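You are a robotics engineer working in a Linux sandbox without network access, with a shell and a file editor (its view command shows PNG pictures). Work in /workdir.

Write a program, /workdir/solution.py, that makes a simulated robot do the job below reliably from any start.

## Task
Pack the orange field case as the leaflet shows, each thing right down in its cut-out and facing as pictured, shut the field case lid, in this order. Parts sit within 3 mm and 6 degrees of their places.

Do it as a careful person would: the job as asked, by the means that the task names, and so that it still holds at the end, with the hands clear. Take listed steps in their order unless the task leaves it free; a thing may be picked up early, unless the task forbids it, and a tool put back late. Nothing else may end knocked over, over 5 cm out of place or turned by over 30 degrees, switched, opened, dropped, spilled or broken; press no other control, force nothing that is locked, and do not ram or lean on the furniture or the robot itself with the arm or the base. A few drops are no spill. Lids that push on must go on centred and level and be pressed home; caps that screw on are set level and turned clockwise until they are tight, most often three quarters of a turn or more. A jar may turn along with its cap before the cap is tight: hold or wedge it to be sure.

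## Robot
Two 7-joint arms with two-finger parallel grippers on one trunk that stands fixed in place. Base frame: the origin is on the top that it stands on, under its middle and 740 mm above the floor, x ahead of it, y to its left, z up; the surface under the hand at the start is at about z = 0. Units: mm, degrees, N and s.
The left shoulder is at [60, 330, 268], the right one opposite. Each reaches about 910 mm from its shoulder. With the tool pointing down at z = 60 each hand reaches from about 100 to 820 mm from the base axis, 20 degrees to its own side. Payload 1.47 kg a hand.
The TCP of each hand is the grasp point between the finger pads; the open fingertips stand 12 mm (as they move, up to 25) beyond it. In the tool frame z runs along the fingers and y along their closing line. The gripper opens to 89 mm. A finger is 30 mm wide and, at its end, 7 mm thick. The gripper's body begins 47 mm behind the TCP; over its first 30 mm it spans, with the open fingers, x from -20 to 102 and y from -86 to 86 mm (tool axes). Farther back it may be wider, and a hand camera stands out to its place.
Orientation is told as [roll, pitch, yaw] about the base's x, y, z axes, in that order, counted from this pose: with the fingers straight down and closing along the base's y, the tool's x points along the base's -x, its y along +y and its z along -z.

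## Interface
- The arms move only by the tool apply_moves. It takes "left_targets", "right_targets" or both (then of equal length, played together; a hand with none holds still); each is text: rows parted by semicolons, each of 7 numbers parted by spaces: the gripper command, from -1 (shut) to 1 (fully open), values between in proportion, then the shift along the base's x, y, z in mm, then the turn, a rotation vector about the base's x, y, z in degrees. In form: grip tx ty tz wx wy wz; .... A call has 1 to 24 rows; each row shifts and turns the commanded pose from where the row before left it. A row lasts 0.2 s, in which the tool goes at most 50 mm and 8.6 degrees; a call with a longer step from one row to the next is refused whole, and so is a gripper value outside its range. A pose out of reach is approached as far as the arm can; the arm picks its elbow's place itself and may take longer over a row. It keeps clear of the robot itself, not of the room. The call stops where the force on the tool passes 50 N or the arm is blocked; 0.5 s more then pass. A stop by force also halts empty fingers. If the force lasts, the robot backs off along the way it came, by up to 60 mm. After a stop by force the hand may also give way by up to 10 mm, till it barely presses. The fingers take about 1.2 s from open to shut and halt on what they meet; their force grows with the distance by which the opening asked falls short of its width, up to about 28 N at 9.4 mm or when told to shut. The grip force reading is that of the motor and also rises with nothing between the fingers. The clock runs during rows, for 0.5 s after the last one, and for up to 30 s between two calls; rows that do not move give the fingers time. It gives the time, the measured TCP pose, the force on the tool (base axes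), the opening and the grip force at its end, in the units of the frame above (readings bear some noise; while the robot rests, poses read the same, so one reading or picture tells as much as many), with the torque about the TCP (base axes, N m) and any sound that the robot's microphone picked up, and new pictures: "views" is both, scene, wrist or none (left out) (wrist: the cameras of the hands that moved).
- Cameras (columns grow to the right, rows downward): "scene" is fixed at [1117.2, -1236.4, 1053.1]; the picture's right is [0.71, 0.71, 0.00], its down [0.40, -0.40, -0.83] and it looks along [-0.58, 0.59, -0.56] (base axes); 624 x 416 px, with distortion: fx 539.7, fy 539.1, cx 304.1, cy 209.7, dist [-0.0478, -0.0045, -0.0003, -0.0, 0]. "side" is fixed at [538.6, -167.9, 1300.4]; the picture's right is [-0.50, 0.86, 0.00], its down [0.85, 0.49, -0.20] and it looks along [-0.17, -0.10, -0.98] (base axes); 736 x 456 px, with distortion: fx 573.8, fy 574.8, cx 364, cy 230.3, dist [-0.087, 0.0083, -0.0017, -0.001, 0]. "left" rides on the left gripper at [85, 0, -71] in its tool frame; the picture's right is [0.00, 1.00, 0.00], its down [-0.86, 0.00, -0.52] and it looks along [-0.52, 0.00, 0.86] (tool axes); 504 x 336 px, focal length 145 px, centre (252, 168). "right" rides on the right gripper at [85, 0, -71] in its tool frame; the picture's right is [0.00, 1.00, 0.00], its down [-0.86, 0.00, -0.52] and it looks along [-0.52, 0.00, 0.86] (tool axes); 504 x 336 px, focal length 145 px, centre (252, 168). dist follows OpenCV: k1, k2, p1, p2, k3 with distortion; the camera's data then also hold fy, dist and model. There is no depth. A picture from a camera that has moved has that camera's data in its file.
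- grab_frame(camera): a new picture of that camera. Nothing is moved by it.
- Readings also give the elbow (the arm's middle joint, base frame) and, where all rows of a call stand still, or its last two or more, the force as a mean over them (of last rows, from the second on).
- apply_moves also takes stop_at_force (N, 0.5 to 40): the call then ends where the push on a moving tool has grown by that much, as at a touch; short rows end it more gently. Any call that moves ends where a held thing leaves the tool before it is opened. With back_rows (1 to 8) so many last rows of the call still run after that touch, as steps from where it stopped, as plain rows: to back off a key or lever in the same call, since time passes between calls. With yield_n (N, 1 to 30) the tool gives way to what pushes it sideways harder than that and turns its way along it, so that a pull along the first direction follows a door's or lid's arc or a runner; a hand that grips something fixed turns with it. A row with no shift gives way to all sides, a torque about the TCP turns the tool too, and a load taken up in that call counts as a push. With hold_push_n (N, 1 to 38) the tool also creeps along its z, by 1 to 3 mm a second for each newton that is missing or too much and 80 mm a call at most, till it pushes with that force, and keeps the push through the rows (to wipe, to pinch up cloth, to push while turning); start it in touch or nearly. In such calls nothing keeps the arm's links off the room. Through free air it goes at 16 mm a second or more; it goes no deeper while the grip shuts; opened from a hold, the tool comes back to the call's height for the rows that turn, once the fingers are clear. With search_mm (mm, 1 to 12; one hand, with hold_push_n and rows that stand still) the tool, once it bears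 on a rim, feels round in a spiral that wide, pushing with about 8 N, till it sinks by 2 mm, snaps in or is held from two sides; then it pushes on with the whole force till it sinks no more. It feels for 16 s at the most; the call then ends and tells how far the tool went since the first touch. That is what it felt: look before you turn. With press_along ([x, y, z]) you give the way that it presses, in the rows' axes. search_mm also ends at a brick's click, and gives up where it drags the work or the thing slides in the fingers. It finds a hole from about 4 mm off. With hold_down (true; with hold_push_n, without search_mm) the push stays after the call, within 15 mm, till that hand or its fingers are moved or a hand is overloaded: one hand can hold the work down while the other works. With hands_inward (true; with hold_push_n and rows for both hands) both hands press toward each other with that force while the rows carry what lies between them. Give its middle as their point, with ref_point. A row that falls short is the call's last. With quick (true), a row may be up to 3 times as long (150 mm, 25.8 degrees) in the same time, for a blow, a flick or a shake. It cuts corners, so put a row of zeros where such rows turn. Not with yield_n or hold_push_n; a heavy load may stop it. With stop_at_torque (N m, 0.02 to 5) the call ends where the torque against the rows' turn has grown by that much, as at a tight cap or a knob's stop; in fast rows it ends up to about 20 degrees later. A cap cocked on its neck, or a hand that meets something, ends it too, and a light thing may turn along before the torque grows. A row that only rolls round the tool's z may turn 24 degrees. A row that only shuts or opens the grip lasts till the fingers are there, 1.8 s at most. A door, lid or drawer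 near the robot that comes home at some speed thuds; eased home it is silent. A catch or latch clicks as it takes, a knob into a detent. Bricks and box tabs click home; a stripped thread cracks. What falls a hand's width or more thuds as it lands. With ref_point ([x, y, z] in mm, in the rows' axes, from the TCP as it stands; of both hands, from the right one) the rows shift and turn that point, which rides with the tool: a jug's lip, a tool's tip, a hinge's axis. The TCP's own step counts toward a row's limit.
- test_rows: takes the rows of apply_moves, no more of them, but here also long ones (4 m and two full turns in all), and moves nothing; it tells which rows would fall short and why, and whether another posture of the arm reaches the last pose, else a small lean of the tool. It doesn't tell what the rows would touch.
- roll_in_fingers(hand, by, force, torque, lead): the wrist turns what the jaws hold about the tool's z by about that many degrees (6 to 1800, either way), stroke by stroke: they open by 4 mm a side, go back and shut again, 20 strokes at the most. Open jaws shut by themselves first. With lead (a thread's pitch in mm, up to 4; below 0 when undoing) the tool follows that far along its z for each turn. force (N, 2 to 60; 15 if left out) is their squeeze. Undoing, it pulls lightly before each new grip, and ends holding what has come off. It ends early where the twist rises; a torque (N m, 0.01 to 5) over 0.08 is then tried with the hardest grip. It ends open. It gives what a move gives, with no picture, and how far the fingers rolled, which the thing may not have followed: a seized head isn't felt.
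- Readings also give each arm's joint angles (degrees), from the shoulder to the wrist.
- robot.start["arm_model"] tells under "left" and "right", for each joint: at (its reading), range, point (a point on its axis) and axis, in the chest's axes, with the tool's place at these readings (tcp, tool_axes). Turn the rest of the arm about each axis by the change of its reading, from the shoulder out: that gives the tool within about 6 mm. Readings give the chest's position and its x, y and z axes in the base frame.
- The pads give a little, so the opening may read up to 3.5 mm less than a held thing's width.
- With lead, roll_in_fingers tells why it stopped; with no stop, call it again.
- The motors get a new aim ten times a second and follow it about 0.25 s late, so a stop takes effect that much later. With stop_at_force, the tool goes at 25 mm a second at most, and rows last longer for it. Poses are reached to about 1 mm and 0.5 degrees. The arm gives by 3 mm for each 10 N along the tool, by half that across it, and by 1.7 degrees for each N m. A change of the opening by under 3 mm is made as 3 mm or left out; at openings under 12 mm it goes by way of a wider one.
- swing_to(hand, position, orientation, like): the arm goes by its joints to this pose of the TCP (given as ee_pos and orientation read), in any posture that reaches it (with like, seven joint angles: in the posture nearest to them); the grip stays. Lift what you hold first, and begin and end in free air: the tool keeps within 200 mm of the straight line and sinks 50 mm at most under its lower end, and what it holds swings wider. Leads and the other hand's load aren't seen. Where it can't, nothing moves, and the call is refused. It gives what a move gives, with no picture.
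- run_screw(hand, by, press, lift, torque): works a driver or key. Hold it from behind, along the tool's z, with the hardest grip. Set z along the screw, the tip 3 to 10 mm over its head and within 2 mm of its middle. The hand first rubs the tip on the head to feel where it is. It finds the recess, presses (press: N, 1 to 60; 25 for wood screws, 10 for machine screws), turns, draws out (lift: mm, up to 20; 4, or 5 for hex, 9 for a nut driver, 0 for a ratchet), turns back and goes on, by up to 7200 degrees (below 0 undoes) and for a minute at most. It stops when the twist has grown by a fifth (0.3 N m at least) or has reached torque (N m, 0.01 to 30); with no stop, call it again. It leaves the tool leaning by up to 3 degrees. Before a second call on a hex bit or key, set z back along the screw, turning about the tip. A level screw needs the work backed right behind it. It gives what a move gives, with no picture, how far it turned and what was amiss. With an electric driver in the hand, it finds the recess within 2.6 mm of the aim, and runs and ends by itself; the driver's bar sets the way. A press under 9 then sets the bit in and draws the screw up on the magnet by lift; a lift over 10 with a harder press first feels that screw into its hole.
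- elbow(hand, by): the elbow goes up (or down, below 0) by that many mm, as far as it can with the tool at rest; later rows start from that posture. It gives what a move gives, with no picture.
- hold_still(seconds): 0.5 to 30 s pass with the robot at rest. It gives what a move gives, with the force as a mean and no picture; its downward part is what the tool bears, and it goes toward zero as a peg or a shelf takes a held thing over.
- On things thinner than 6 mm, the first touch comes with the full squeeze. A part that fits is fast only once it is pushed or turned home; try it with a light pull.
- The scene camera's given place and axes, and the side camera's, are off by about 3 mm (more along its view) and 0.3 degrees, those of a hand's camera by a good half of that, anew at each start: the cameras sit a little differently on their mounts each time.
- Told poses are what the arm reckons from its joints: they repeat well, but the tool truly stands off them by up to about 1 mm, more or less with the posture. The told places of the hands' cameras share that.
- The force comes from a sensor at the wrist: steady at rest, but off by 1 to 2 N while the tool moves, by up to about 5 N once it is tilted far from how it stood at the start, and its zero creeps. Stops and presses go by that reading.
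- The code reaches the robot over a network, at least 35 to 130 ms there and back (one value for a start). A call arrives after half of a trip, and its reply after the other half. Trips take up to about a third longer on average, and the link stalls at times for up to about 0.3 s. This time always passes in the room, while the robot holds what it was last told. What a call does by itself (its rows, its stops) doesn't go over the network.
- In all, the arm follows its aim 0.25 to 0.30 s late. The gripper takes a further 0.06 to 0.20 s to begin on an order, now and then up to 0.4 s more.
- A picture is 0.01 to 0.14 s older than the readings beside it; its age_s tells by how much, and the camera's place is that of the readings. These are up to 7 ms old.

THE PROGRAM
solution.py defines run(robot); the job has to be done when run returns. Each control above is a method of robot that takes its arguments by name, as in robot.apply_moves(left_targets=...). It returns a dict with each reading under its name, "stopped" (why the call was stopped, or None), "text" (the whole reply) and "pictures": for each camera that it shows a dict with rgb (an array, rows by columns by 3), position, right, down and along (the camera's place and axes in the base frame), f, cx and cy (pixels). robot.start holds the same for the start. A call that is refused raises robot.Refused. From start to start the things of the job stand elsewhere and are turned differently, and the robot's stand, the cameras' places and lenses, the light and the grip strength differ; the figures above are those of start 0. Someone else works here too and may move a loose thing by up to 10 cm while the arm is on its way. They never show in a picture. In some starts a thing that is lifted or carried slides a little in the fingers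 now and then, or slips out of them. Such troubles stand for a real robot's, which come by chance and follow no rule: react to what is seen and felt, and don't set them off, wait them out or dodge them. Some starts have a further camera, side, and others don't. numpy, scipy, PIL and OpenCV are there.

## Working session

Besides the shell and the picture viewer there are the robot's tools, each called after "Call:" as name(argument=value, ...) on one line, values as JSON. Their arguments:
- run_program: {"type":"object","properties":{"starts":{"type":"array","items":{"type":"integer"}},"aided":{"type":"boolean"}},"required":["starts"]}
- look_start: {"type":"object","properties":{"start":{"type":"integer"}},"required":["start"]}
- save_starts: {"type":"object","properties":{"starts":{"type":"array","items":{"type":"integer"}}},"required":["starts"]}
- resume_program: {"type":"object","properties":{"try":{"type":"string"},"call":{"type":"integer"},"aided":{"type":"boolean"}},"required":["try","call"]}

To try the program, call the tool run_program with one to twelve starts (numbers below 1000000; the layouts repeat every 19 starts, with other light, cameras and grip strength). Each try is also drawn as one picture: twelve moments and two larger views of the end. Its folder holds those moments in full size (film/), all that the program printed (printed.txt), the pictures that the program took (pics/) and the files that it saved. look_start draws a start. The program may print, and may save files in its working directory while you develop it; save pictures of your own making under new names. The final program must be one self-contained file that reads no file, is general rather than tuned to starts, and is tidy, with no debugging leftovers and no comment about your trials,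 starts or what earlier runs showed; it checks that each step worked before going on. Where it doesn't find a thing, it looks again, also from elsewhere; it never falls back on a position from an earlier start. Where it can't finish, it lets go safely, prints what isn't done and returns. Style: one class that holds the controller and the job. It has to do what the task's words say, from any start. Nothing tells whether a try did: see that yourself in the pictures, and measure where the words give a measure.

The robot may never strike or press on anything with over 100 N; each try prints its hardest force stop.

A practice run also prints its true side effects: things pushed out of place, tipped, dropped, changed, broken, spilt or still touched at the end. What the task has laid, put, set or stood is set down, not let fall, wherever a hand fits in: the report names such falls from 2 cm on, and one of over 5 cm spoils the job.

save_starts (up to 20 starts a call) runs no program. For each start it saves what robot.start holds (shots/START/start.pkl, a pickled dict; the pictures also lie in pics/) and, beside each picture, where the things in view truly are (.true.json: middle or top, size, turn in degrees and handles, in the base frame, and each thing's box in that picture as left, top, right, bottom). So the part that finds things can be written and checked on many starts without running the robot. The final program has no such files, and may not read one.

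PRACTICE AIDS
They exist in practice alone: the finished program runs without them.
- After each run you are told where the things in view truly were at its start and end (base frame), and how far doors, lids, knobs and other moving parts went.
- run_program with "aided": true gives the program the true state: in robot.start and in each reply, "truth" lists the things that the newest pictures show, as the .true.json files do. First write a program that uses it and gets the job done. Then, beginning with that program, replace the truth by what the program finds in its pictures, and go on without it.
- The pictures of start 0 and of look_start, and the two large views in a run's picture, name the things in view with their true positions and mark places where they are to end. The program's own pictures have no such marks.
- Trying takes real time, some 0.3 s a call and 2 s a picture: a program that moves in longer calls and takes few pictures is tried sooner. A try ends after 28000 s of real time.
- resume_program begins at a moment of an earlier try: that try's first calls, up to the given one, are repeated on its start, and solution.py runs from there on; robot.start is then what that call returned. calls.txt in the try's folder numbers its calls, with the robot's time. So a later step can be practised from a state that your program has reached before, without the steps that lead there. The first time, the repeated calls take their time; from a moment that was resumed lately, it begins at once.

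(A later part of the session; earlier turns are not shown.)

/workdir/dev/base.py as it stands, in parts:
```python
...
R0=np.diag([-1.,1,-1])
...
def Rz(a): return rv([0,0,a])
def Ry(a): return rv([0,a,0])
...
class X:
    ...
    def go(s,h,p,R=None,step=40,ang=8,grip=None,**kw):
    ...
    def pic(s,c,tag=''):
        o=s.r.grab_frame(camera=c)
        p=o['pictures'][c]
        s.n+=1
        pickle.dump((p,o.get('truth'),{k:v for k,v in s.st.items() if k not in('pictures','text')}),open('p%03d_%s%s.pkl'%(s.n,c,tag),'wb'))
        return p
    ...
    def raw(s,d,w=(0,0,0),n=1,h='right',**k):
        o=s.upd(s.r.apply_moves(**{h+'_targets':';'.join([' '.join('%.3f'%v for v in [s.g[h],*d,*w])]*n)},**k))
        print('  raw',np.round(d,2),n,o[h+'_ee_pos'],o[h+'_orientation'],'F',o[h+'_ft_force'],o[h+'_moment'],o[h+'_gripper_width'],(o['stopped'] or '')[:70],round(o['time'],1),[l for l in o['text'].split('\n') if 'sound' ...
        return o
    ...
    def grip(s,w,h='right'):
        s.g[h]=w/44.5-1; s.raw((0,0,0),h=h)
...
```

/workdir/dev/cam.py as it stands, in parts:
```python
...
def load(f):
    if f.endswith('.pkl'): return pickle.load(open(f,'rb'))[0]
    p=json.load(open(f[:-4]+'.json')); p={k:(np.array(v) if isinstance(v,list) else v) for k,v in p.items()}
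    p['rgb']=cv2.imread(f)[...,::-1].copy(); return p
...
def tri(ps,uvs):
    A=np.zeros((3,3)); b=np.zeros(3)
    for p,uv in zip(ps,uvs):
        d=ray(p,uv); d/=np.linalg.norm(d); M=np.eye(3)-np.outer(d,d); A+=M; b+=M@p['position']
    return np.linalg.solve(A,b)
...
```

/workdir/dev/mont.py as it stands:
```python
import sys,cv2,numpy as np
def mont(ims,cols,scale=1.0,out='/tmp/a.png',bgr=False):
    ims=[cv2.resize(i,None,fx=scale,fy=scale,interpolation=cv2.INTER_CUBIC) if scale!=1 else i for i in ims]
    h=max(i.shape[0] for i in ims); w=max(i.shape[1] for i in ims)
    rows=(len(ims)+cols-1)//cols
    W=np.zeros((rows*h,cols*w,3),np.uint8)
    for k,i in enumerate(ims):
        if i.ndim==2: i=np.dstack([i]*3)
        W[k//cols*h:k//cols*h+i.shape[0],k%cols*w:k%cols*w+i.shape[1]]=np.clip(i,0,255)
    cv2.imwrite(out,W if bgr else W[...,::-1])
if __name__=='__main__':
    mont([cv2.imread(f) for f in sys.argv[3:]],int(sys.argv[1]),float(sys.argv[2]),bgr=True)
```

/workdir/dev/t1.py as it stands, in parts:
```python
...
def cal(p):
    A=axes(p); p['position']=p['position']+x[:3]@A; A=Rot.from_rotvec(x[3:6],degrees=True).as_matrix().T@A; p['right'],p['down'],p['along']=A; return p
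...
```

Call:
resume_program(try="runs/008_start2", call=259, aided=true)

```text
start 2: the program ran to its end; ended at 339 s after 47 calls; force stops 0; side effects: none; picture: runs/009_start2/film.png
truly, at the start (base frame, mm): folded travel drone middle [325.0, -525.0, 28.0], turned 90.0 degrees; spare flight pack middle [425.0, -605.0, 27.0], turned 90.0 degrees; spare flight pack middle [425.0, -553.0, 27.0], turned 90.0 degrees; spare flight pack middle [425.0, -501.0, 27.0], turned 90.0 degrees; spare flight pack middle [425.0, -449.0, 27.0], turned 90.0 degrees; green propeller box middle [315.0, 15.0, 28.0], turned 90.0 degrees; purple propeller box middle [370.0, 15.0, 28.0], turned 90.0 degrees; white action camera middle [494.0, -51.0, 30.0], turned 161.0 degrees; yellow cell checker middle [455.0, 82.0, 27.0], turned -8.0 degrees; red filter pot middle [417.0, -44.0, 28.0], turned 150.0 degrees; teal filter pot middle [244.0, 104.0, 14.0], turned -90.0 degrees; pink filter pot middle [531.0, 124.0, 28.0], turned 50.0 degrees; silver charging hub middle [587.0, -505.0, 11.0], turned -87.0 degrees; field case lid middle [268.0, -250.0, 156.0], turned to 102.0 degrees (shut 0.0, open 102.0); orange field case middle [432.0, -250.0, 31.0], turned 90.0 degrees; green kit board middle [420.0, -250.0, 5.0], turned 90.0 degrees
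truly, at the end (base frame, mm): folded travel drone middle [356.0, -326.0, 50.0], turned 90.0 degrees; spare flight pack middle [435.0, -375.0, 49.0], turned 90.0 degrees; spare flight pack middle [434.0, -338.0, 49.0], turned 90.0 degrees; spare flight pack middle [434.0, -301.0, 49.0], turned 90.0 degrees; spare flight pack middle [434.0, -263.0, 49.0], turned 90.0 degrees; green propeller box middle [319.0, 59.0, 20.0], turned 94.0 degrees; purple propeller box middle [370.0, 16.0, 28.0], turned 90.0 degrees; white action camera middle [494.0, -51.0, 30.0], turned 161.0 degrees; yellow cell checker middle [455.0, 82.0, 27.0], turned -8.0 degrees; red filter pot middle [486.0, -215.0, 50.0], turned 152.0 degrees; teal filter pot middle [244.0, 104.0, 14.0], turned -90.0 degrees; pink filter pot middle [531.0, 124.0, 28.0], turned 50.0 degrees; silver charging hub middle [587.0, -505.0, 11.0], turned -87.0 degrees; field case lid middle [422.0, -250.0, 75.0], turned to -0.0 degrees (shut 0.0, open 102.0); orange field case middle [432.0, -250.0, 31.0], turned 90.0 degrees; green kit board middle [420.0, -250.0, 5.0], turned 90.0 degrees
truly, parts that move: field case lid turns from 0 (shut) to 102 (open) degrees: 102 at the start, -0 to 102 on the way, -0 at the end
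heard', 'click')]
right go [ 437.4 -180.   231.3] err [-0.1  0.3 -0.8] [0. 0. 0.] J [-1.5, 5.4, 20.0, 108.9, 5.2, 87.1, 17.5] F [0.1, -0.1, 0.2]
LID 42 [-0.0] [0.1, -0.1, 0.1] [] [('heard', 'click')]
right go [ 453.8 -180.   217.1] err [ 0.5 -0.2  0.3] [0. 0. 0.] J [-1.3, 9.2, 19.7, 106.6, 4.0, 85.8, 17.7] F [-0.3, 0.1, 0.2]
LID 36 [-0.0] [-0.2, 0.1, 0.3] [] [('heard', 'click')]
right go [ 468.6 -180.   201.1] err [-0.5 -0.4  0.2] [ 0.  -0.  -0.1] J [-1.1, 12.5, 19.4, 105.1, 2.9, 84.1, 17.8] F [0.0, 0.0, -0.1]
LID 30 [-0.0] [0.1, 0.1, 0.1] [] [('heard', 'click')]
right go [ 481.5 -180.   183.6] err [ 0.7  0.5 -0. ] [0. 0. 0.] J [-0.7, 16.2, 19.1, 103.4, 1.8, 82.3, 18.1] F [0.0, 0.0, 0.5]
LID 24 [-0.0] [0.0, 0.1, 0.4] [] [('heard', 'click')]
right go [ 492.  -180.   165.8] err [-0.3 -0.1  0.1] [0. 0. 0.] J [-0.4, 19.0, 18.7, 102.6, 1.0, 80.5, 18.1] F [0.2, 0.0, 0.5]
LID 18 [-0.0] [0.0, 0.0, 0.4] [] [('heard', 'click')]
right go [ 500.1 -180.   149. ] err [-0.2 -0.2 -0. ] [0. 0. 0.] J [-0.1, 21.5, 18.3, 101.9, 0.2, 78.7, 18.1] F [0.3, -0.3, 0.5]
LID 12 [-0.0] [0.0, -0.3, 0.3] [] [('heard', 'click')]
right go [ 506.6 -180.   131.5] err [-0.2  0.5  0. ] [0. 0. 0.] J [0.2, 24.0, 18.0, 101.4, -0.4, 76.8, 18.2] F [0.0, 0.0, 0.4]
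LID 6 [-0.0] [0.2, 0.0, 0.3] [] [('heard', 'click')]
right go [ 511.4 -180.   113.3] err [ 0.4 -0.2  0.2] [0. 0. 0.] J [0.5, 26.3, 17.6, 101.1, -1.0, 74.9, 18.2] F [0.1, -0.1, 0.3]
LID 0 [-0.0] [0.0, -0.1, 0.1] [] [('heard', 'click')]
  raw [ 0  0 -1] 10 [511.7, -180.2, 108.5] [0.0, -22.2, -180.0] F [-4.8, -1.7, 12.0] [-0.07, 0.11, -0.02] 0.0  337.4 []
time: 337.4
left_ee_pos: [329.9, 380.0, 399.8]
left_orientation: [0.2, -0.1, 180.0]
left_ft_force: [-0.5, 0.0, -0.2]
left_moment: [-0.01, -0.08, 0.0]
left_gripper_width: 88.8
left_finger_force: 0.0
left_joint angles: [-9.4, -36.8, -0.7, 120.8, -0.3, 96.1, -10.1]
left_elbow: [-72.0, 309.1, 533.9]
right_ee_pos: [511.7, -180.2, 108.5]
right_orientation: [0.0, -22.2, -180.0]
right_ft_force: [-4.8, -1.7, 12.0]
right_moment: [-0.07, 0.11, -0.02]
right_gripper_width: 0.0
right_finger_force: 18.0
right_joint angles: [0.6, 26.7, 17.5, 101.4, -1.2, 74.2, 18.3]
right_elbow: [236.0, -312.0, 506.8]
right joints allow a turn about the tool's z of: [170.0, -230.0]
chest position: [-0.1, 0.0, 268.0]
chest axes: [[1.0, 0.0, 0.0002], [0.0, 1.0, -0.0001], [-0.0002, 0.0001, 1.0]]
right go [ 511.7 -180.2  208.5] err [-0.3  0.  -6. ] [ 0.1 -0.1 -0. ] J [0.3, 20.6, 17.9, 94.0, 0.7, 87.4, 18.1] F [0.4, 0.0, -0.7]
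```

```bash
cd /workdir; grep -E "^LID|STOP" runs/009_start2/printed.txt | cut -c1-160; sed -n 1,12p runs/009_start2/printed.txt | cut -c1-200
```

```text
LID 102 [98.1] [-0.9, 0.0, 0.8] [] []
LID 96 [92.9] [-0.4, 0.3, 0.0] [] []
LID 90 [88.1] [-0.2, 0.1, 0.2] [] []
LID 84 [82.7] [0.0, 0.0, 0.0] [] []
LID 78 [77.5] [0.1, 0.1, 0.0] [] []
LID 72 [14.1] [0.0, 0.2, 0.2] [] []
LID 66 [-0.0] [-0.3, 0.3, 0.0] [] [('heard', 'click')]
LID 60 [-0.0] [0.0, 0.2, 0.2] [] [('heard', 'click')]
LID 54 [-0.0] [-0.1, 0.1, 0.3] [] [('heard', 'click')]
LID 48 [-0.0] [0.0, 0.0, 0.2] [] [('heard', 'click')]
LID 42 [-0.0] [0.1, -0.1, 0.1] [] [('heard', 'click')]
LID 36 [-0.0] [-0.2, 0.1, 0.3] [] [('heard', 'click')]
LID 30 [-0.0] [0.1, 0.1, 0.1] [] [('heard', 'click')]
LID 24 [-0.0] [0.0, 0.1, 0.4] [] [('heard', 'click')]
LID 18 [-0.0] [0.0, 0.0, 0.4] [] [('heard', 'click')]
LID 12 [-0.0] [0.0, -0.3, 0.3] [] [('heard', 'click')]
LID 6 [-0.0] [0.2, 0.0, 0.3] [] [('heard', 'click')]
LID 0 [-0.0] [0.0, -0.1, 0.1] [] [('heard', 'click')]
right go [ 450 -180  200] err [1.5 0.3 1. ] [-0.1  0.2 -0.1] J [2.4, -8.0, 18.0, 129.8, 2.9, 58.0, 18.8] F [0.2, -0.1, -0.1]
right go [ 450 -180  340] err [-0.5 -0.4 -0.2] [-0.  -0.4 -0. ] J [1.9, 6.4, 16.4, 89.7, 5.0, 104.7, 18.9] F [0.2, 0.0, 0.2]
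right go [ 320 -250  320] err [0.7 1.  0.6] [0.2 0.2 0.1] J [-1.0, -21.9, 11.1, 121.3, 7.7, 102.3, 8.5] F [0.1, 0.2, 0.0]
right go [ 270 -200  330] err [-1.   0.1 -0.5] [-0.   0.1  0.1] J [2.3, -29.5, 15.5, 125.1, 13.3, 104.8, 15.3] F [0.2, 0.2, 0.2]
right go [ 220.2 -180.   324. ] err [ 0.3 -0.5 -0.1] [0. 0. 0.] J [4.8, -37.5, 17.5, 130.8, 17.5, 106.4, 18.7] F [0.1, 0.3, 0.4]
right go [ 220.2 -180.   254. ] err [ 0.3 -0.3  0.6] [ 0.1  0.1 -0. ] J [4.2, -38.2, 20.6, 142.1, 19.5, 95.9, 16.5] F [0.0, 0.2, 0.4]
[-82.9, -322.0, 529.0]
right go [ 236.  -180.   252.3] err [-1.1  0.1 -0.2] [ 0.  -0.1  0. ] J [3.4, -35.2, 20.7, 140.7, 18.7, 94.2, 16.2] F [-0.9, -0.2, 1.0]
LID 102 [98.1] [-0.9, 0.0, 0.8] [] []
right go [ 255.2 -180.   260.3] err [ 0.5 -0.1 -0.6] [-0.   0.1 -0. ] J [2.3, -31.0, 20.4, 136.9, 17.2, 94.0, 15.9] F [-0.5, -0.1, 0.5]
LID 96 [92.9] [-0.4, 0.3, 0.0] [] []
right go [ 275.3 -180.   266.2] err [ 0.1 -0.6  0.6] [ 0.  -0.  -0.1] J [1.3, -27.2, 20.2, 133.2, 15.8, 94.1, 15.8] F [-0.2, 0.2, 0.2]
```

View /workdir/runs/009_start2/film.png

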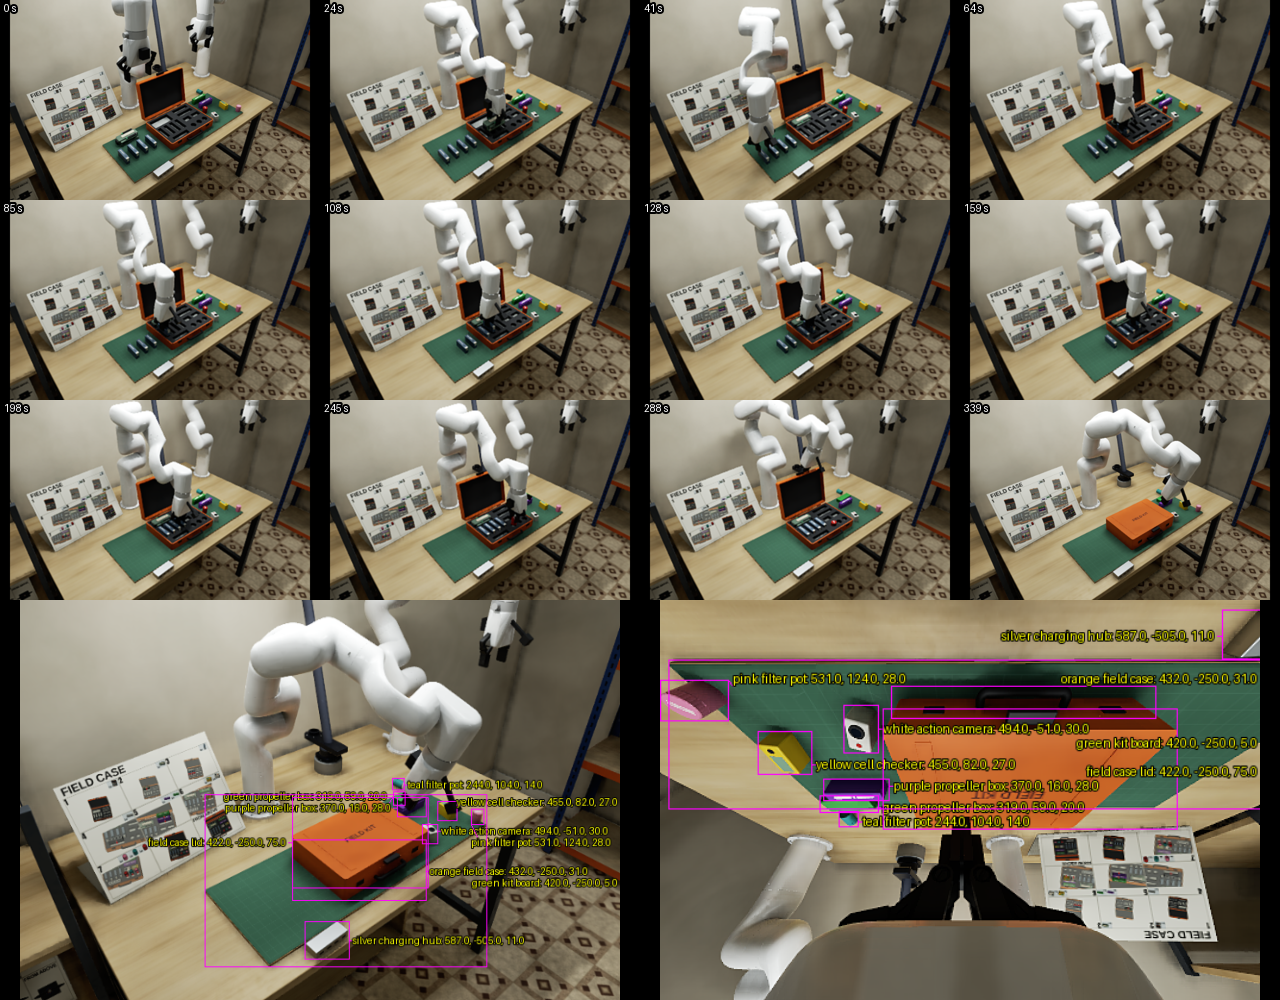

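```bash
cd /workdir/dev; ls ../runs/009_start2/ ../runs/009_start2/pics; cat > t3.py <<'E'
from cam import *; from mont import *
import glob
P=[load(f) for f in sorted(glob.glob('../runs/009_start2/*.pkl'))]
mont([(255*(p['rgb']/255.)**.7) for p in P],2,1.5)
import pickle
for f in sorted(glob.glob('../runs/009_start2/*.pkl')):
    print([t for t in pickle.load(open(f,'rb'))[1] if 'lid' in t['name']])
E
python t3.py
```

```text
../runs/009_start2/:
calls.txt
film
film.png
p001_right_tab.pkl
p002_right_tab.pkl
p003_right_closed.pkl
pics
printed.txt
solution.py

../runs/009_start2/pics:
300_right.json
300_right.png
302_right.json
302_right.png
347_right.json
347_right.png
[{'name': 'field case lid', 'centre': [268.0, -250.0, 156.0], 'handles': [[250.0, -250.0, 266.0]], 'moves': 'turns', 'axis': [0.0, -1.0, 0.0], 'pivot': [312.0, -250.0, 53.0], 'now': 102.0, 'shut_open': [0.0, 102.0]}]
[{'name': 'field case lid', 'centre': [268.0, -250.0, 156.0], 'handles': [[250.0, -250.0, 266.0]], 'moves': 'turns', 'axis': [0.0, -1.0, 0.0], 'pivot': [312.0, -250.0, 53.0], 'now': 102.0, 'shut_open': [0.0, 102.0]}]
[{'name': 'field case lid', 'centre': [422.0, -250.0, 75.0], 'handles': [[533.0, -250.0, 69.0]], 'moves': 'turns', 'axis': [0.0, -1.0, 0.0], 'pivot': [312.0, -250.0, 53.0], 'now': -0.0, 'shut_open': [0.0, 102.0]}]
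```

View /tmp/a.png

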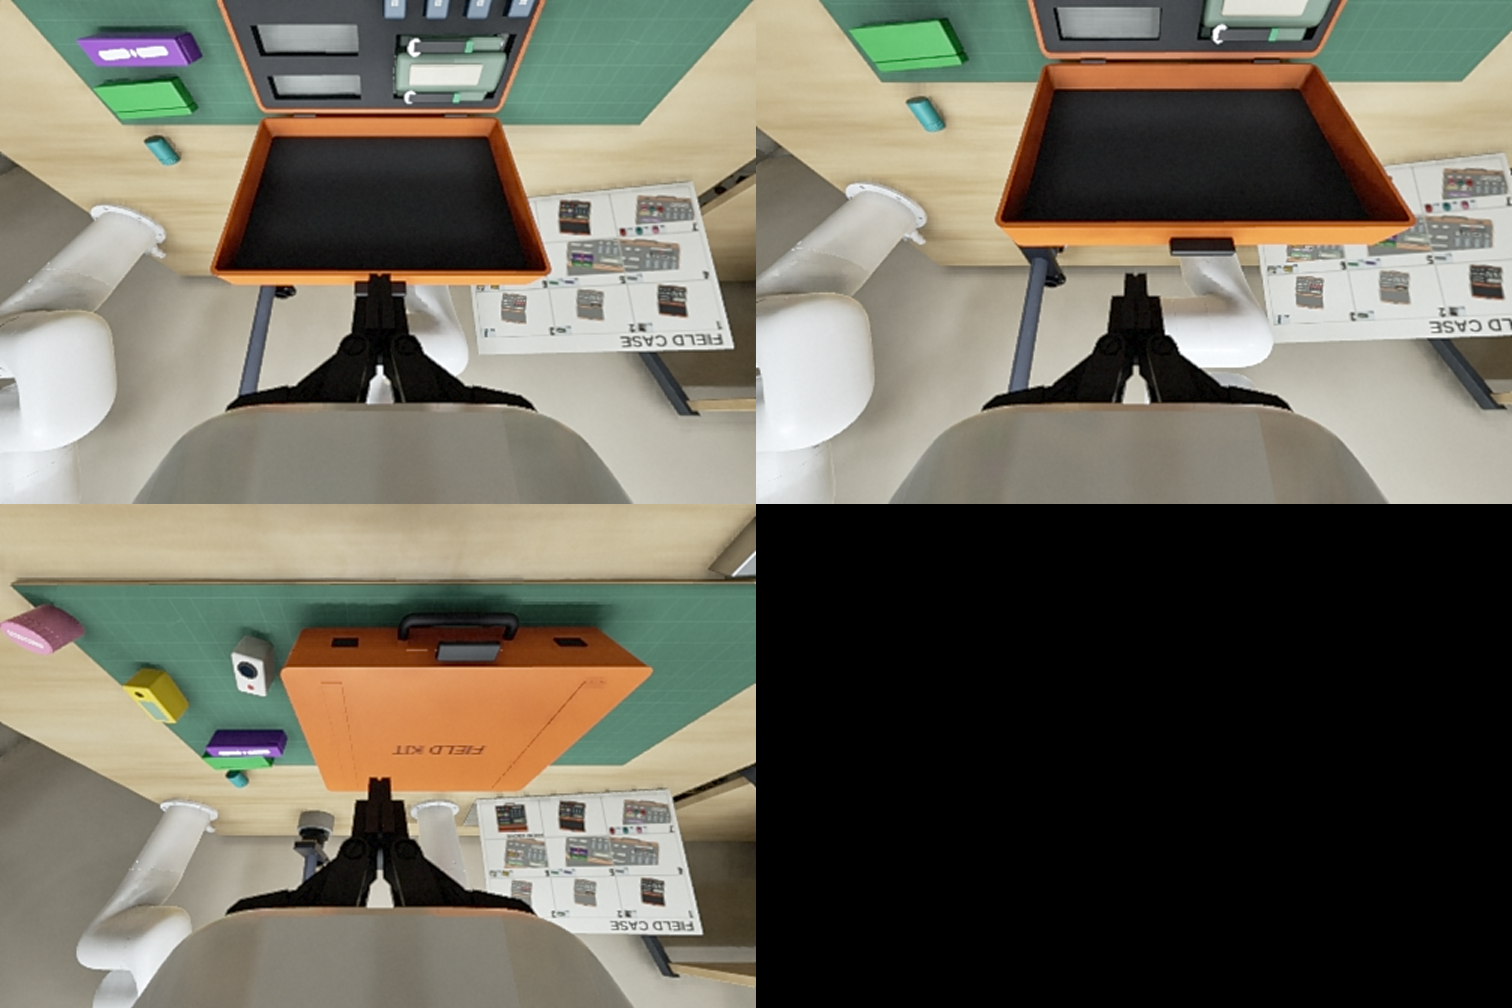

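```bash
cd /workdir; cat dev/base.py > solution.py; cat >> solution.py <<'E'
def run(robot):
    x=X(robot); h='right'; cx=420
    piv=np.array([cx-108,-250,53.])
    def pose(a,t,al,be,r=225):
        a=np.radians(a); R=Rz(180)@Ry(-t)@R0; t=np.radians(t)
        P=piv+[r*np.cos(a)-16*np.sin(a),0,r*np.sin(a)+16*np.cos(a)]
        return P+(22.6-al)*np.array([np.sin(t),0,np.cos(t)])+(15-be)*np.array([np.cos(t),0,-np.sin(t)]),R
    def lid():
        o=robot.hold_still(seconds=.5); print('LID',[t['now'] for t in o['truth'] if 'lid' in t['name']],o['right_ft_force'],o['right_moment'],o['right_gripper_width'],o['right_elbow'],x.st.pop('heard',None),o.get('heard'))
    x.go(h,[cx+30,-200,200],Rz(180)@R0,grip=.7)
    p,R=pose(102,20,5,15,226)
    x.go(h,[cx+30,-250,340],R)
    x.go(h,p-40*R[:,2],R); x.go(h,p,R,stop_at_force=4); lid(); x.pic(h,'_a')
    x.grip(0); lid(); x.pic(h,'_a')
    for a in (96,90,84):
        x.go(h,*pose(a,20,5,15,226)); lid()
    x.grip(70); lid()
    x.go(h,*pose(84,12,7,7)); lid(); x.grip(0); lid(); x.pic(h,'_b')
    for a in range(78,-1,-6):
        x.go(h,*pose(a,12,7,7)); lid()
    x.pic(h,'_c')
    for k in range(3):
        x.raw((0,0,-1)); lid()
    x.raw((0,0,1),n=6,stop_at_force=4); lid()
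    x.raw((0,0,-1),n=3); lid()
    x.grip(70); lid()
    x.go(h,x.pose(h)[0]+[20,0,100]); x.pic(h,'_closed')
E
```

```text
(no output)
```

Call:
resume_program(try="runs/008_start2", call=259, aided=true)

```text
start 2: the program ran to its end; ended at 344 s after 65 calls; force stops 0; side effects: none; picture: runs/010_start2/film.png
truly, at the start (base frame, mm): folded travel drone middle [325.0, -525.0, 28.0], turned 90.0 degrees; spare flight pack middle [425.0, -605.0, 27.0], turned 90.0 degrees; spare flight pack middle [425.0, -553.0, 27.0], turned 90.0 degrees; spare flight pack middle [425.0, -501.0, 27.0], turned 90.0 degrees; spare flight pack middle [425.0, -449.0, 27.0], turned 90.0 degrees; green propeller box middle [315.0, 15.0, 28.0], turned 90.0 degrees; purple propeller box middle [370.0, 15.0, 28.0], turned 90.0 degrees; white action camera middle [494.0, -51.0, 30.0], turned 161.0 degrees; yellow cell checker middle [455.0, 82.0, 27.0], turned -8.0 degrees; red filter pot middle [417.0, -44.0, 28.0], turned 150.0 degrees; teal filter pot middle [244.0, 104.0, 14.0], turned -90.0 degrees; pink filter pot middle [531.0, 124.0, 28.0], turned 50.0 degrees; silver charging hub middle [587.0, -505.0, 11.0], turned -87.0 degrees; field case lid middle [268.0, -250.0, 156.0], turned to 102.0 degrees (shut 0.0, open 102.0); orange field case middle [432.0, -250.0, 31.0], turned 90.0 degrees; green kit board middle [420.0, -250.0, 5.0], turned 90.0 degrees
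truly, at the end (base frame, mm): folded travel drone middle [358.0, -323.0, 50.0], turned 89.0 degrees; spare flight pack middle [435.0, -374.0, 49.0], turned 89.0 degrees; spare flight pack middle [436.0, -337.0, 49.0], turned 89.0 degrees; spare flight pack middle [436.0, -300.0, 49.0], turned 89.0 degrees; green propeller box middle [319.0, 58.0, 20.0], turned 94.0 degrees; purple propeller box middle [370.0, 16.0, 28.0], turned 90.0 degrees; white action camera middle [494.0, -51.0, 30.0], turned 161.0 degrees; yellow cell checker middle [455.0, 82.0, 27.0], turned -8.0 degrees; teal filter pot middle [244.0, 104.0, 14.0], turned -90.0 degrees; pink filter pot middle [531.0, 124.0, 28.0], turned 50.0 degrees; silver charging hub middle [587.0, -505.0, 11.0], turned -87.0 degrees; field case lid middle [425.0, -249.0, 75.0], turned to -0.0 degrees (shut 0.0, open 102.0); orange field case middle [436.0, -249.0, 31.0], turned 89.0 degrees; green kit board middle [420.0, -250.0, 5.0], turned 90.0 degrees
truly, parts that move: field case lid turns from 0 (shut) to 102 (open) degrees: 102 at the start, -0 to 102 on the way, -0 at the end
 [ 522.1 -250.   172.7] err [ 1.7 -0.7  1.4] [ 0.3 -0.  -0.3] J [-2.3, 12.6, 11.9, 109.0, -0.2, 70.4, 9.9] F [2.4, 6.3, 0.8]
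LID [22.8] [2.5, 6.4, 0.7] [0.48, 0.07, -0.55] 48.0 [174.0, -324.0, 543.0] None None
right go [ 532.1 -250.   151.3] err [ 1.7 -1.   1.7] [-0.2 -0.6 -0.2] J [-1.9, 15.4, 11.6, 108.9, -1.4, 67.3, 10.5] F [5.7, 5.7, 1.6]
LID [16.6] [5.7, 5.8, 1.8] [0.51, 0.02, -0.55] 48.0 [187.2, -324.2, 537.0] None None
right go [ 539.8 -250.   129. ] err [ 1.6 -1.   1.3] [-0.  -0.1 -0.2] J [-1.8, 18.8, 11.4, 108.1, -1.9, 65.2, 10.6] F [7.5, 3.1, 1.8]
LID [10.3] [7.7, 3.2, 1.6] [0.53, 0.01, -0.54] 48.0 [203.0, -324.0, 528.9] None None
right go [ 545.2 -250.   106. ] err [ 1.7 -1.1 -0.9] [-0.1 -0.1 -0.3] J [-1.5, 21.9, 11.1, 108.2, -2.5, 62.2, 10.9] F [10.0, 1.5, 0.7]
LID [3.7] [10.1, 1.6, 0.7] [0.37, -0.1, -0.73] 48.0 [217.0, -324.1, 521.0] None None
right go [ 548.1 -250.    82.6] err [ 0.4 -1.1  7.9] [-0.6  0.   0. ] J [-1.1, 23.6, 10.8, 108.3, -3.4, 60.5, 11.3] F [3.6, 0.4, 15.2]
LID [-0.0] [3.6, 0.4, 15.2] [0.02, 0.14, -0.65] 48.4 [225.0, -323.0, 516.0] click None
  raw [ 0  0 -1] 1 [548.5, -251.1, 90.5] [0.6, -11.9, 179.9] F [2.5, 0.4, 17.4] [-0.01, 0.18, -0.63] 48.4  330.0 []
LID [-0.0] [2.5, 0.2, 17.4] [0.03, 0.18, -0.64] 48.4 [225.0, -323.0, 516.0] None None
  raw [ 0  0 -1] 1 [548.5, -251.1, 90.4] [0.6, -12.0, -180.0] F [1.6, 0.1, 19.3] [0.01, 0.22, -0.58] 48.4  331.9 []
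LID [-0.0] [1.6, 0.0, 19.3] [0.03, 0.24, -0.57] 48.4 [225.0, -323.0, 516.0] None None
  raw [ 0  0 -1] 1 [548.9, -250.8, 89.8] [0.7, -12.0, -179.8] F [1.4, -0.1, 20.0] [0.0, 0.22, -0.46] 48.4  333.7 []
LID [-0.0] [1.8, 0.0, 19.5] [-0.03, 0.23, -0.42] 48.4 [225.0, -323.0, 516.0] None None
  raw [0 0 1] 6 [548.9, -250.8, 89.7] [0.7, -11.9, -179.8] F [-2.4, 1.1, 0.3] [-0.05, 0.05, 0.01] 48.4 stopped in row 6 (right hand): the force on the tool changed by as muc 336.4 []
LID [-0.0] [-0.2, 1.2, 0.3] [-0.14, 0.03, -0.25] 48.4 [225.0, -323.0, 516.0] None None
  raw [ 0  0 -1] 3 [549.2, -250.8, 89.5] [0.8, -12.0, 179.9] F [-3.4, -0.3, 6.8] [0.2, 0.21, -0.17] 48.4  338.7 []
LID [-0.0] [-3.2, 0.0, 6.4] [-0.05, 0.15, -0.31] 48.4 [226.0, -323.0, 515.2] None None
  raw [0 0 0] 1 [549.3, -250.8, 89.5] [0.8, -12.0, 179.8] F [0.1, 0.0, 0.3] [-0.01, 0.01, -0.01] 70.0  341.3 []
LID [-0.0] [0.0, 0.1, 0.3] [-0.03, -0.01, 0.0] 70.0 [226.0, -323.0, 515.2] None None
right go [ 569.3 -250.8  189.5] err [-0.8  0.3 -3.1] [-0.   0.   0.5] J [-0.8, 20.4, 10.9, 96.1, -2.7, 75.9, 10.4] F [0.3, 0.0, -0.2]
```

```bash
cd /workdir; grep -E "^LID|STOP" runs/010_start2/printed.txt | cut -c1-160
```

```text
LID [102.0] [0.2, 0.1, 0.4] [-0.02, 0.02, 0.01] 76.0 [-76.2, -321.0, 533.2] None None
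LID [102.0] [0.4, 0.0, 0.3] [0.0, 0.04, 0.01] 48.0 [-76.2, -321.0, 533.2] None None
LID [96.2] [-0.9, 0.6, 3.3] [-0.05, 0.08, 0.0] 48.0 [-53.0, -320.0, 542.9] None None
LID [90.0] [-1.0, 1.3, 3.4] [-0.01, 0.14, -0.01] 48.0 [-30.0, -319.0, 552.0] None None
LID [83.9] [-0.3, 2.5, 4.7] [0.06, 0.11, -0.04] 48.0 [-7.2, -318.0, 558.0] None None
LID [83.9] [-0.1, 0.1, 0.1] [-0.03, -0.01, 0.01] 69.6 [-7.2, -318.0, 558.0] None None
LID [83.9] [0.0, 0.1, 0.2] [-0.02, 0.0, 0.01] 69.6 [-39.9, -317.9, 547.9] None None
LID [83.9] [0.0, 0.0, 0.3] [0.02, 0.03, 0.0] 48.0 [-39.9, -317.9, 547.9] None None
LID [77.7] [-1.4, 2.2, 0.2] [0.01, 0.08, 0.02] 48.0 [-13.1, -318.0, 556.2] None None
LID [71.6] [-2.7, 3.0, -3.3] [-0.01, 0.04, -0.02] 48.0 [8.1, -318.0, 560.8] None None
LID [65.7] [-4.0, 2.4, -3.3] [0.08, 0.04, -0.04] 48.0 [33.1, -317.9, 564.0] None None
LID [59.9] [-4.5, 2.9, -3.4] [0.11, 0.05, -0.19] 48.0 [54.0, -319.0, 565.0] None None
LID [53.8] [-4.8, 5.0, -2.6] [0.18, 0.09, -0.38] 48.0 [76.0, -319.1, 565.1] None None
LID [47.7] [-5.7, 6.4, -1.5] [0.27, 0.09, -0.46] 48.0 [98.0, -321.2, 563.1] None None
LID [41.6] [-4.5, 7.3, 0.2] [0.41, 0.13, -0.38] 48.4 [118.8, -320.9, 559.8] None None
LID [35.4] [-1.9, 7.4, 0.3] [0.29, 0.08, -0.17] 48.0 [137.0, -321.9, 554.9] None None
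LID [29.1] [0.6, 7.2, 0.1] [0.43, 0.11, -0.49] 48.0 [154.9, -322.9, 550.1] None None
LID [22.8] [2.5, 6.4, 0.7] [0.48, 0.07, -0.55] 48.0 [174.0, -324.0, 543.0] None None
LID [16.6] [5.7, 5.8, 1.8] [0.51, 0.02, -0.55] 48.0 [187.2, -324.2, 537.0] None None
LID [10.3] [7.7, 3.2, 1.6] [0.53, 0.01, -0.54] 48.0 [203.0, -324.0, 528.9] None None
LID [3.7] [10.1, 1.6, 0.7] [0.37, -0.1, -0.73] 48.0 [217.0, -324.1, 521.0] None None
LID [-0.0] [3.6, 0.4, 15.2] [0.02, 0.14, -0.65] 48.4 [225.0, -323.0, 516.0] click None
LID [-0.0] [2.5, 0.2, 17.4] [0.03, 0.18, -0.64] 48.4 [225.0, -323.0, 516.0] None None
LID [-0.0] [1.6, 0.0, 19.3] [0.03, 0.24, -0.57] 48.4 [225.0, -323.0, 516.0] None None
LID [-0.0] [1.8, 0.0, 19.5] [-0.03, 0.23, -0.42] 48.4 [225.0, -323.0, 516.0] None None
LID [-0.0] [-0.2, 1.2, 0.3] [-0.14, 0.03, -0.25] 48.4 [225.0, -323.0, 516.0] None None
LID [-0.0] [-3.2, 0.0, 6.4] [-0.05, 0.15, -0.31] 48.4 [226.0, -323.0, 515.2] None None
LID [-0.0] [0.0, 0.1, 0.3] [-0.03, -0.01, 0.0] 70.0 [226.0, -323.0, 515.2] None None
```

```bash
cd /workdir/dev; python - <<'E'
import pickle,numpy as np,json
np.set_printoptions(suppress=True,linewidth=160,precision=2)
s=pickle.load(open('../shots/0/start.pkl','rb'))
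print(s.keys())
for h in ('right','left'):
    m=s['arm_model'][h]
    for k in m: print(h,k,np.array(m[k]).tolist())
print({k:(v if k!='rgb' else v.shape) for k,v in s['pictures']['right'].items()})
for i in range(19):
    T=json.load(open(f'../shots/{i}/pics/000_scene.true.json'))
    if i==0: print(str(T)[:900])
E
```

```text
dict_keys(['stopped', 'text', 'time', 'left_ee_pos', 'left_orientation', 'left_ft_force', 'left_moment', 'left_gripper_width', 'left_finger_force', 'left_joint angles', 'left_elbow', 'right_ee_pos', 'right_orientation', 'right_ft_force', 'right_moment', 'right_gripper_width', 'right_finger_force', 'right_joint angles', 'right_elbow', 'chest position', 'chest axes', 'pictures', 'arm_model'])
right at [-13.27, -9.4, -10.64, 84.14, -1.73, 105.2, 155.79]
right range [[-175.0, 175.0], [-116.0, 118.0], [-175.0, 175.0], [-3.0, 181.0], [-175.0, 175.0], [-95.0, 178.0], [-175.0, 175.0]]
right point [[60.0, -330.0, 0.0], [60.0, -330.0, 0.0], [13.4, -319.0, 289.1], [60.7, -340.1, 297.5], [342.9, -469.8, 461.5], [342.9, -469.8, 461.5], [412.1, -500.8, 364.4]]
right axis [[0.0, 0.0, 1.0], [0.2296, 0.9733, 0.0], [-0.159, 0.0375, 0.9866], [0.403, 0.9147, 0.0302], [0.8804, -0.3964, 0.2604], [0.4103, 0.9119, 0.0011], [-0.0012, 0.0017, -1.0]]
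right slides [False, False, False, False, False, False, False]
right tcp [411.9, -500.6, 214.6]
right tool_axes [[-1.0, 0.0002, 0.0012], [0.0003, 1.0, 0.0017], [-0.0012, 0.0017, -1.0]]
left at [46.34, -4.36, 5.52, 82.01, 0.36, 102.26, -128.13]
left range [[-175.0, 175.0], [-116.0, 118.0], [-175.0, 175.0], [-3.0, 181.0], [-175.0, 175.0], [-95.0, 178.0], [-175.0, 175.0]]
left point [[60.0, 330.0, 0.0], [60.0, 330.0, 0.0], [44.6, 346.1, 292.2], [76.9, 304.9, 296.2], [272.6, 54.2, 445.0], [272.6, 54.2, 445.0], [319.6, -5.7, 348.1]]
left axis [[0.0, 0.0, -1.0], [0.7235, 0.6904, 0.0], [0.0525, -0.055, -0.9971], [0.7863, 0.6177, 0.0073], [-0.6023, 0.7692, -0.2135], [0.7872, 0.6167, 0.0012], [-0.0018, 0.0002, 1.0]]
left slides [False, False, False, False, False, False, False]
left tcp [319.9, -5.7, 198.3]
left tool_axes [[-1.0, 0.0009, -0.0018], [0.0009, 1.0, -0.0002], [0.0018, -0.0002, -1.0]]
{'position': array([ 326.6, -500.4,  553.5]), 'right': array([-0.,  1.,  0.]), 'down': array([0.86, 0.  , 0.52]), 'along': array([ 0.52,  0.  , -0.86]), 'f': 144.8, 'cx': 252.0, 'cy': 168.0, 'age_s': 0.025, 'rgb': (336, 504, 3)}
{'time_s': 0.0, 'things': [{'name': 'folded travel drone', 'centre': [225.0, -525.0, 28.0], 'size': [120.0, 55.0, 38.0], 'yaw': 90.0, 'tilt': 0, 'foot_top_z': [9.0, 47.0], 'box': [239, 269, 280, 303]}, {'name': 'spare flight pack', 'centre': [304.0, -606.0, 27.0], 'size': [19.0, 74.0, 35.0], 'yaw': -77.0, 'tilt': 0, 'foot_top_z': [9.0, 44.0], 'box': [242, 302, 269, 326]}, {'name': 'spare flight pack', 'centre': [325.0, -553.0, 27.0], 'size': [19.0, 74.0, 35.0], 'yaw': 90.0, 'tilt': 0, 'foot_top_z': [9.0, 44.0], 'box': [264, 296, 287, 321]}, {'name': 'spare flight pack', 'centre': [325.0, -501.0, 27.0], 'size': [19.0, 74.0, 35.0], 'yaw': 90.0, 'tilt': 0, 'foot_top_z':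 [9.0, 44.0], 'box': [278, 287, 301, 311]}, {'name': 'spare flight pack', 'centre': [325.0, -449.0, 27.0], 'size': [19.0, 74.0, 35.0], 'yaw': 90.0, 'tilt': 0, 'foot_top_z': [9.0, 44.0], 'box': [291, 277, 314, 302]}, {'name': 
```

```bash
cd /workdir/dev; python mont.py 3 0.8 $(for i in 0 1 4 5 7 9 11 14 17; do echo ../shots/$i/pics/000_scene.png; done)
```

```text
(no output)
```

View /tmp/a.png

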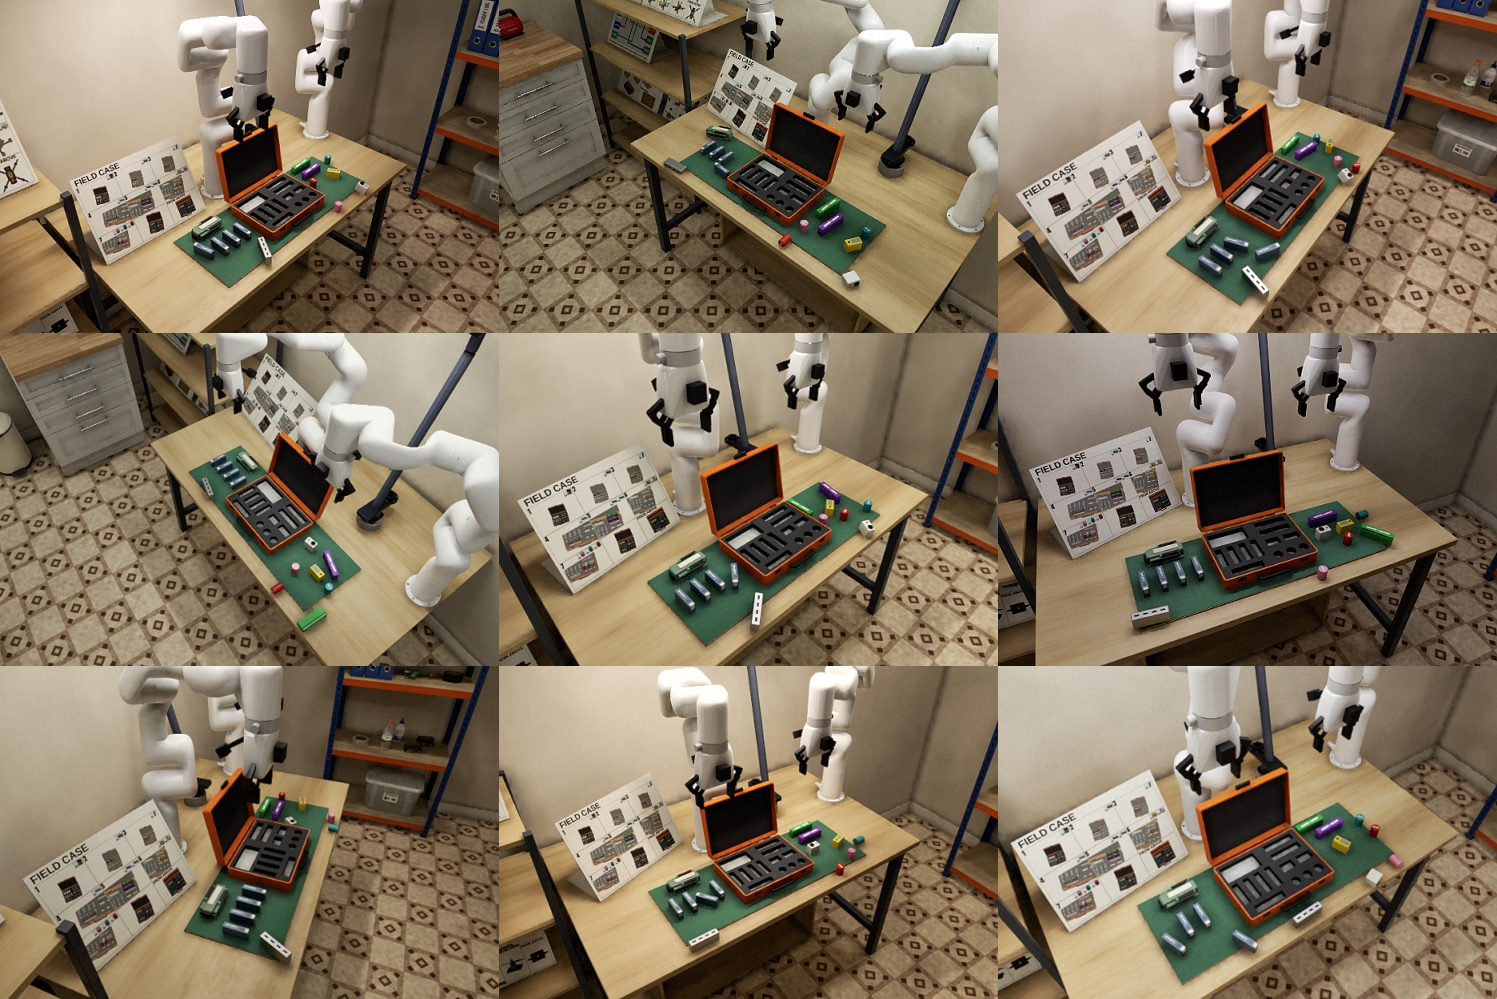

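```bash
cd /workdir/dev; python - <<'E'
import pickle,numpy as np,json,glob
from t1 import cal
from cam import *
np.set_printoptions(suppress=True,linewidth=160,precision=0)
P=[cal(load(f)) for f in sorted(glob.glob('../runs/009_start2/*.pkl'))]
f=lambda u,v,k:((u-756*(k==1))/1.5,(v-504*(k==2))/1.5)
for nm,a,b in [('bottom far',(693,182),(669,788)),('top far',(733,348),(703,934)),('top near',(478,354),(485,933))]:
    print(nm,tri([P[0],P[2]],[f(*a,0),f(*b,2)])-[420,-250,0])
L={}
for i in range(19):
    D={}
    for f in glob.glob(f'../shots/{i}/pics/*.true.json'):
        for t in json.load(open(f))['things']:
            D[(t['name'],tuple(t['centre']))]=t
    T=list(D.values()); c=np.array([t['centre'] for t in T if 'board' in t['name']][0]); c[2]=0
    L[i]=T
    print(i,int(c[0]),' '.join('%s(%d,%d,%d|%d%s)'%(t['name'].split()[-1][:4] if 'pot' not in t['name'] and 'box' not in t['name'] else t['name'][:3],*(np.array(t['centre'])-c),t['yaw'],'/%d'%t['tilt'] if t.get('tilt') else '') for t in T if 'size' in t and 'case' not in t['name'] and 'board' not in t['name']))
pickle.dump(L,open('layouts.pkl','wb'))
E
```

```text
bottom far [-246. -600.   -1.]
top far [-391. -611.  265.]
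top near [-428. -176.  268.]Traceback (most recent call last):
  File "<stdin>", line 15, in <module>
IndexError: list index out of range
```

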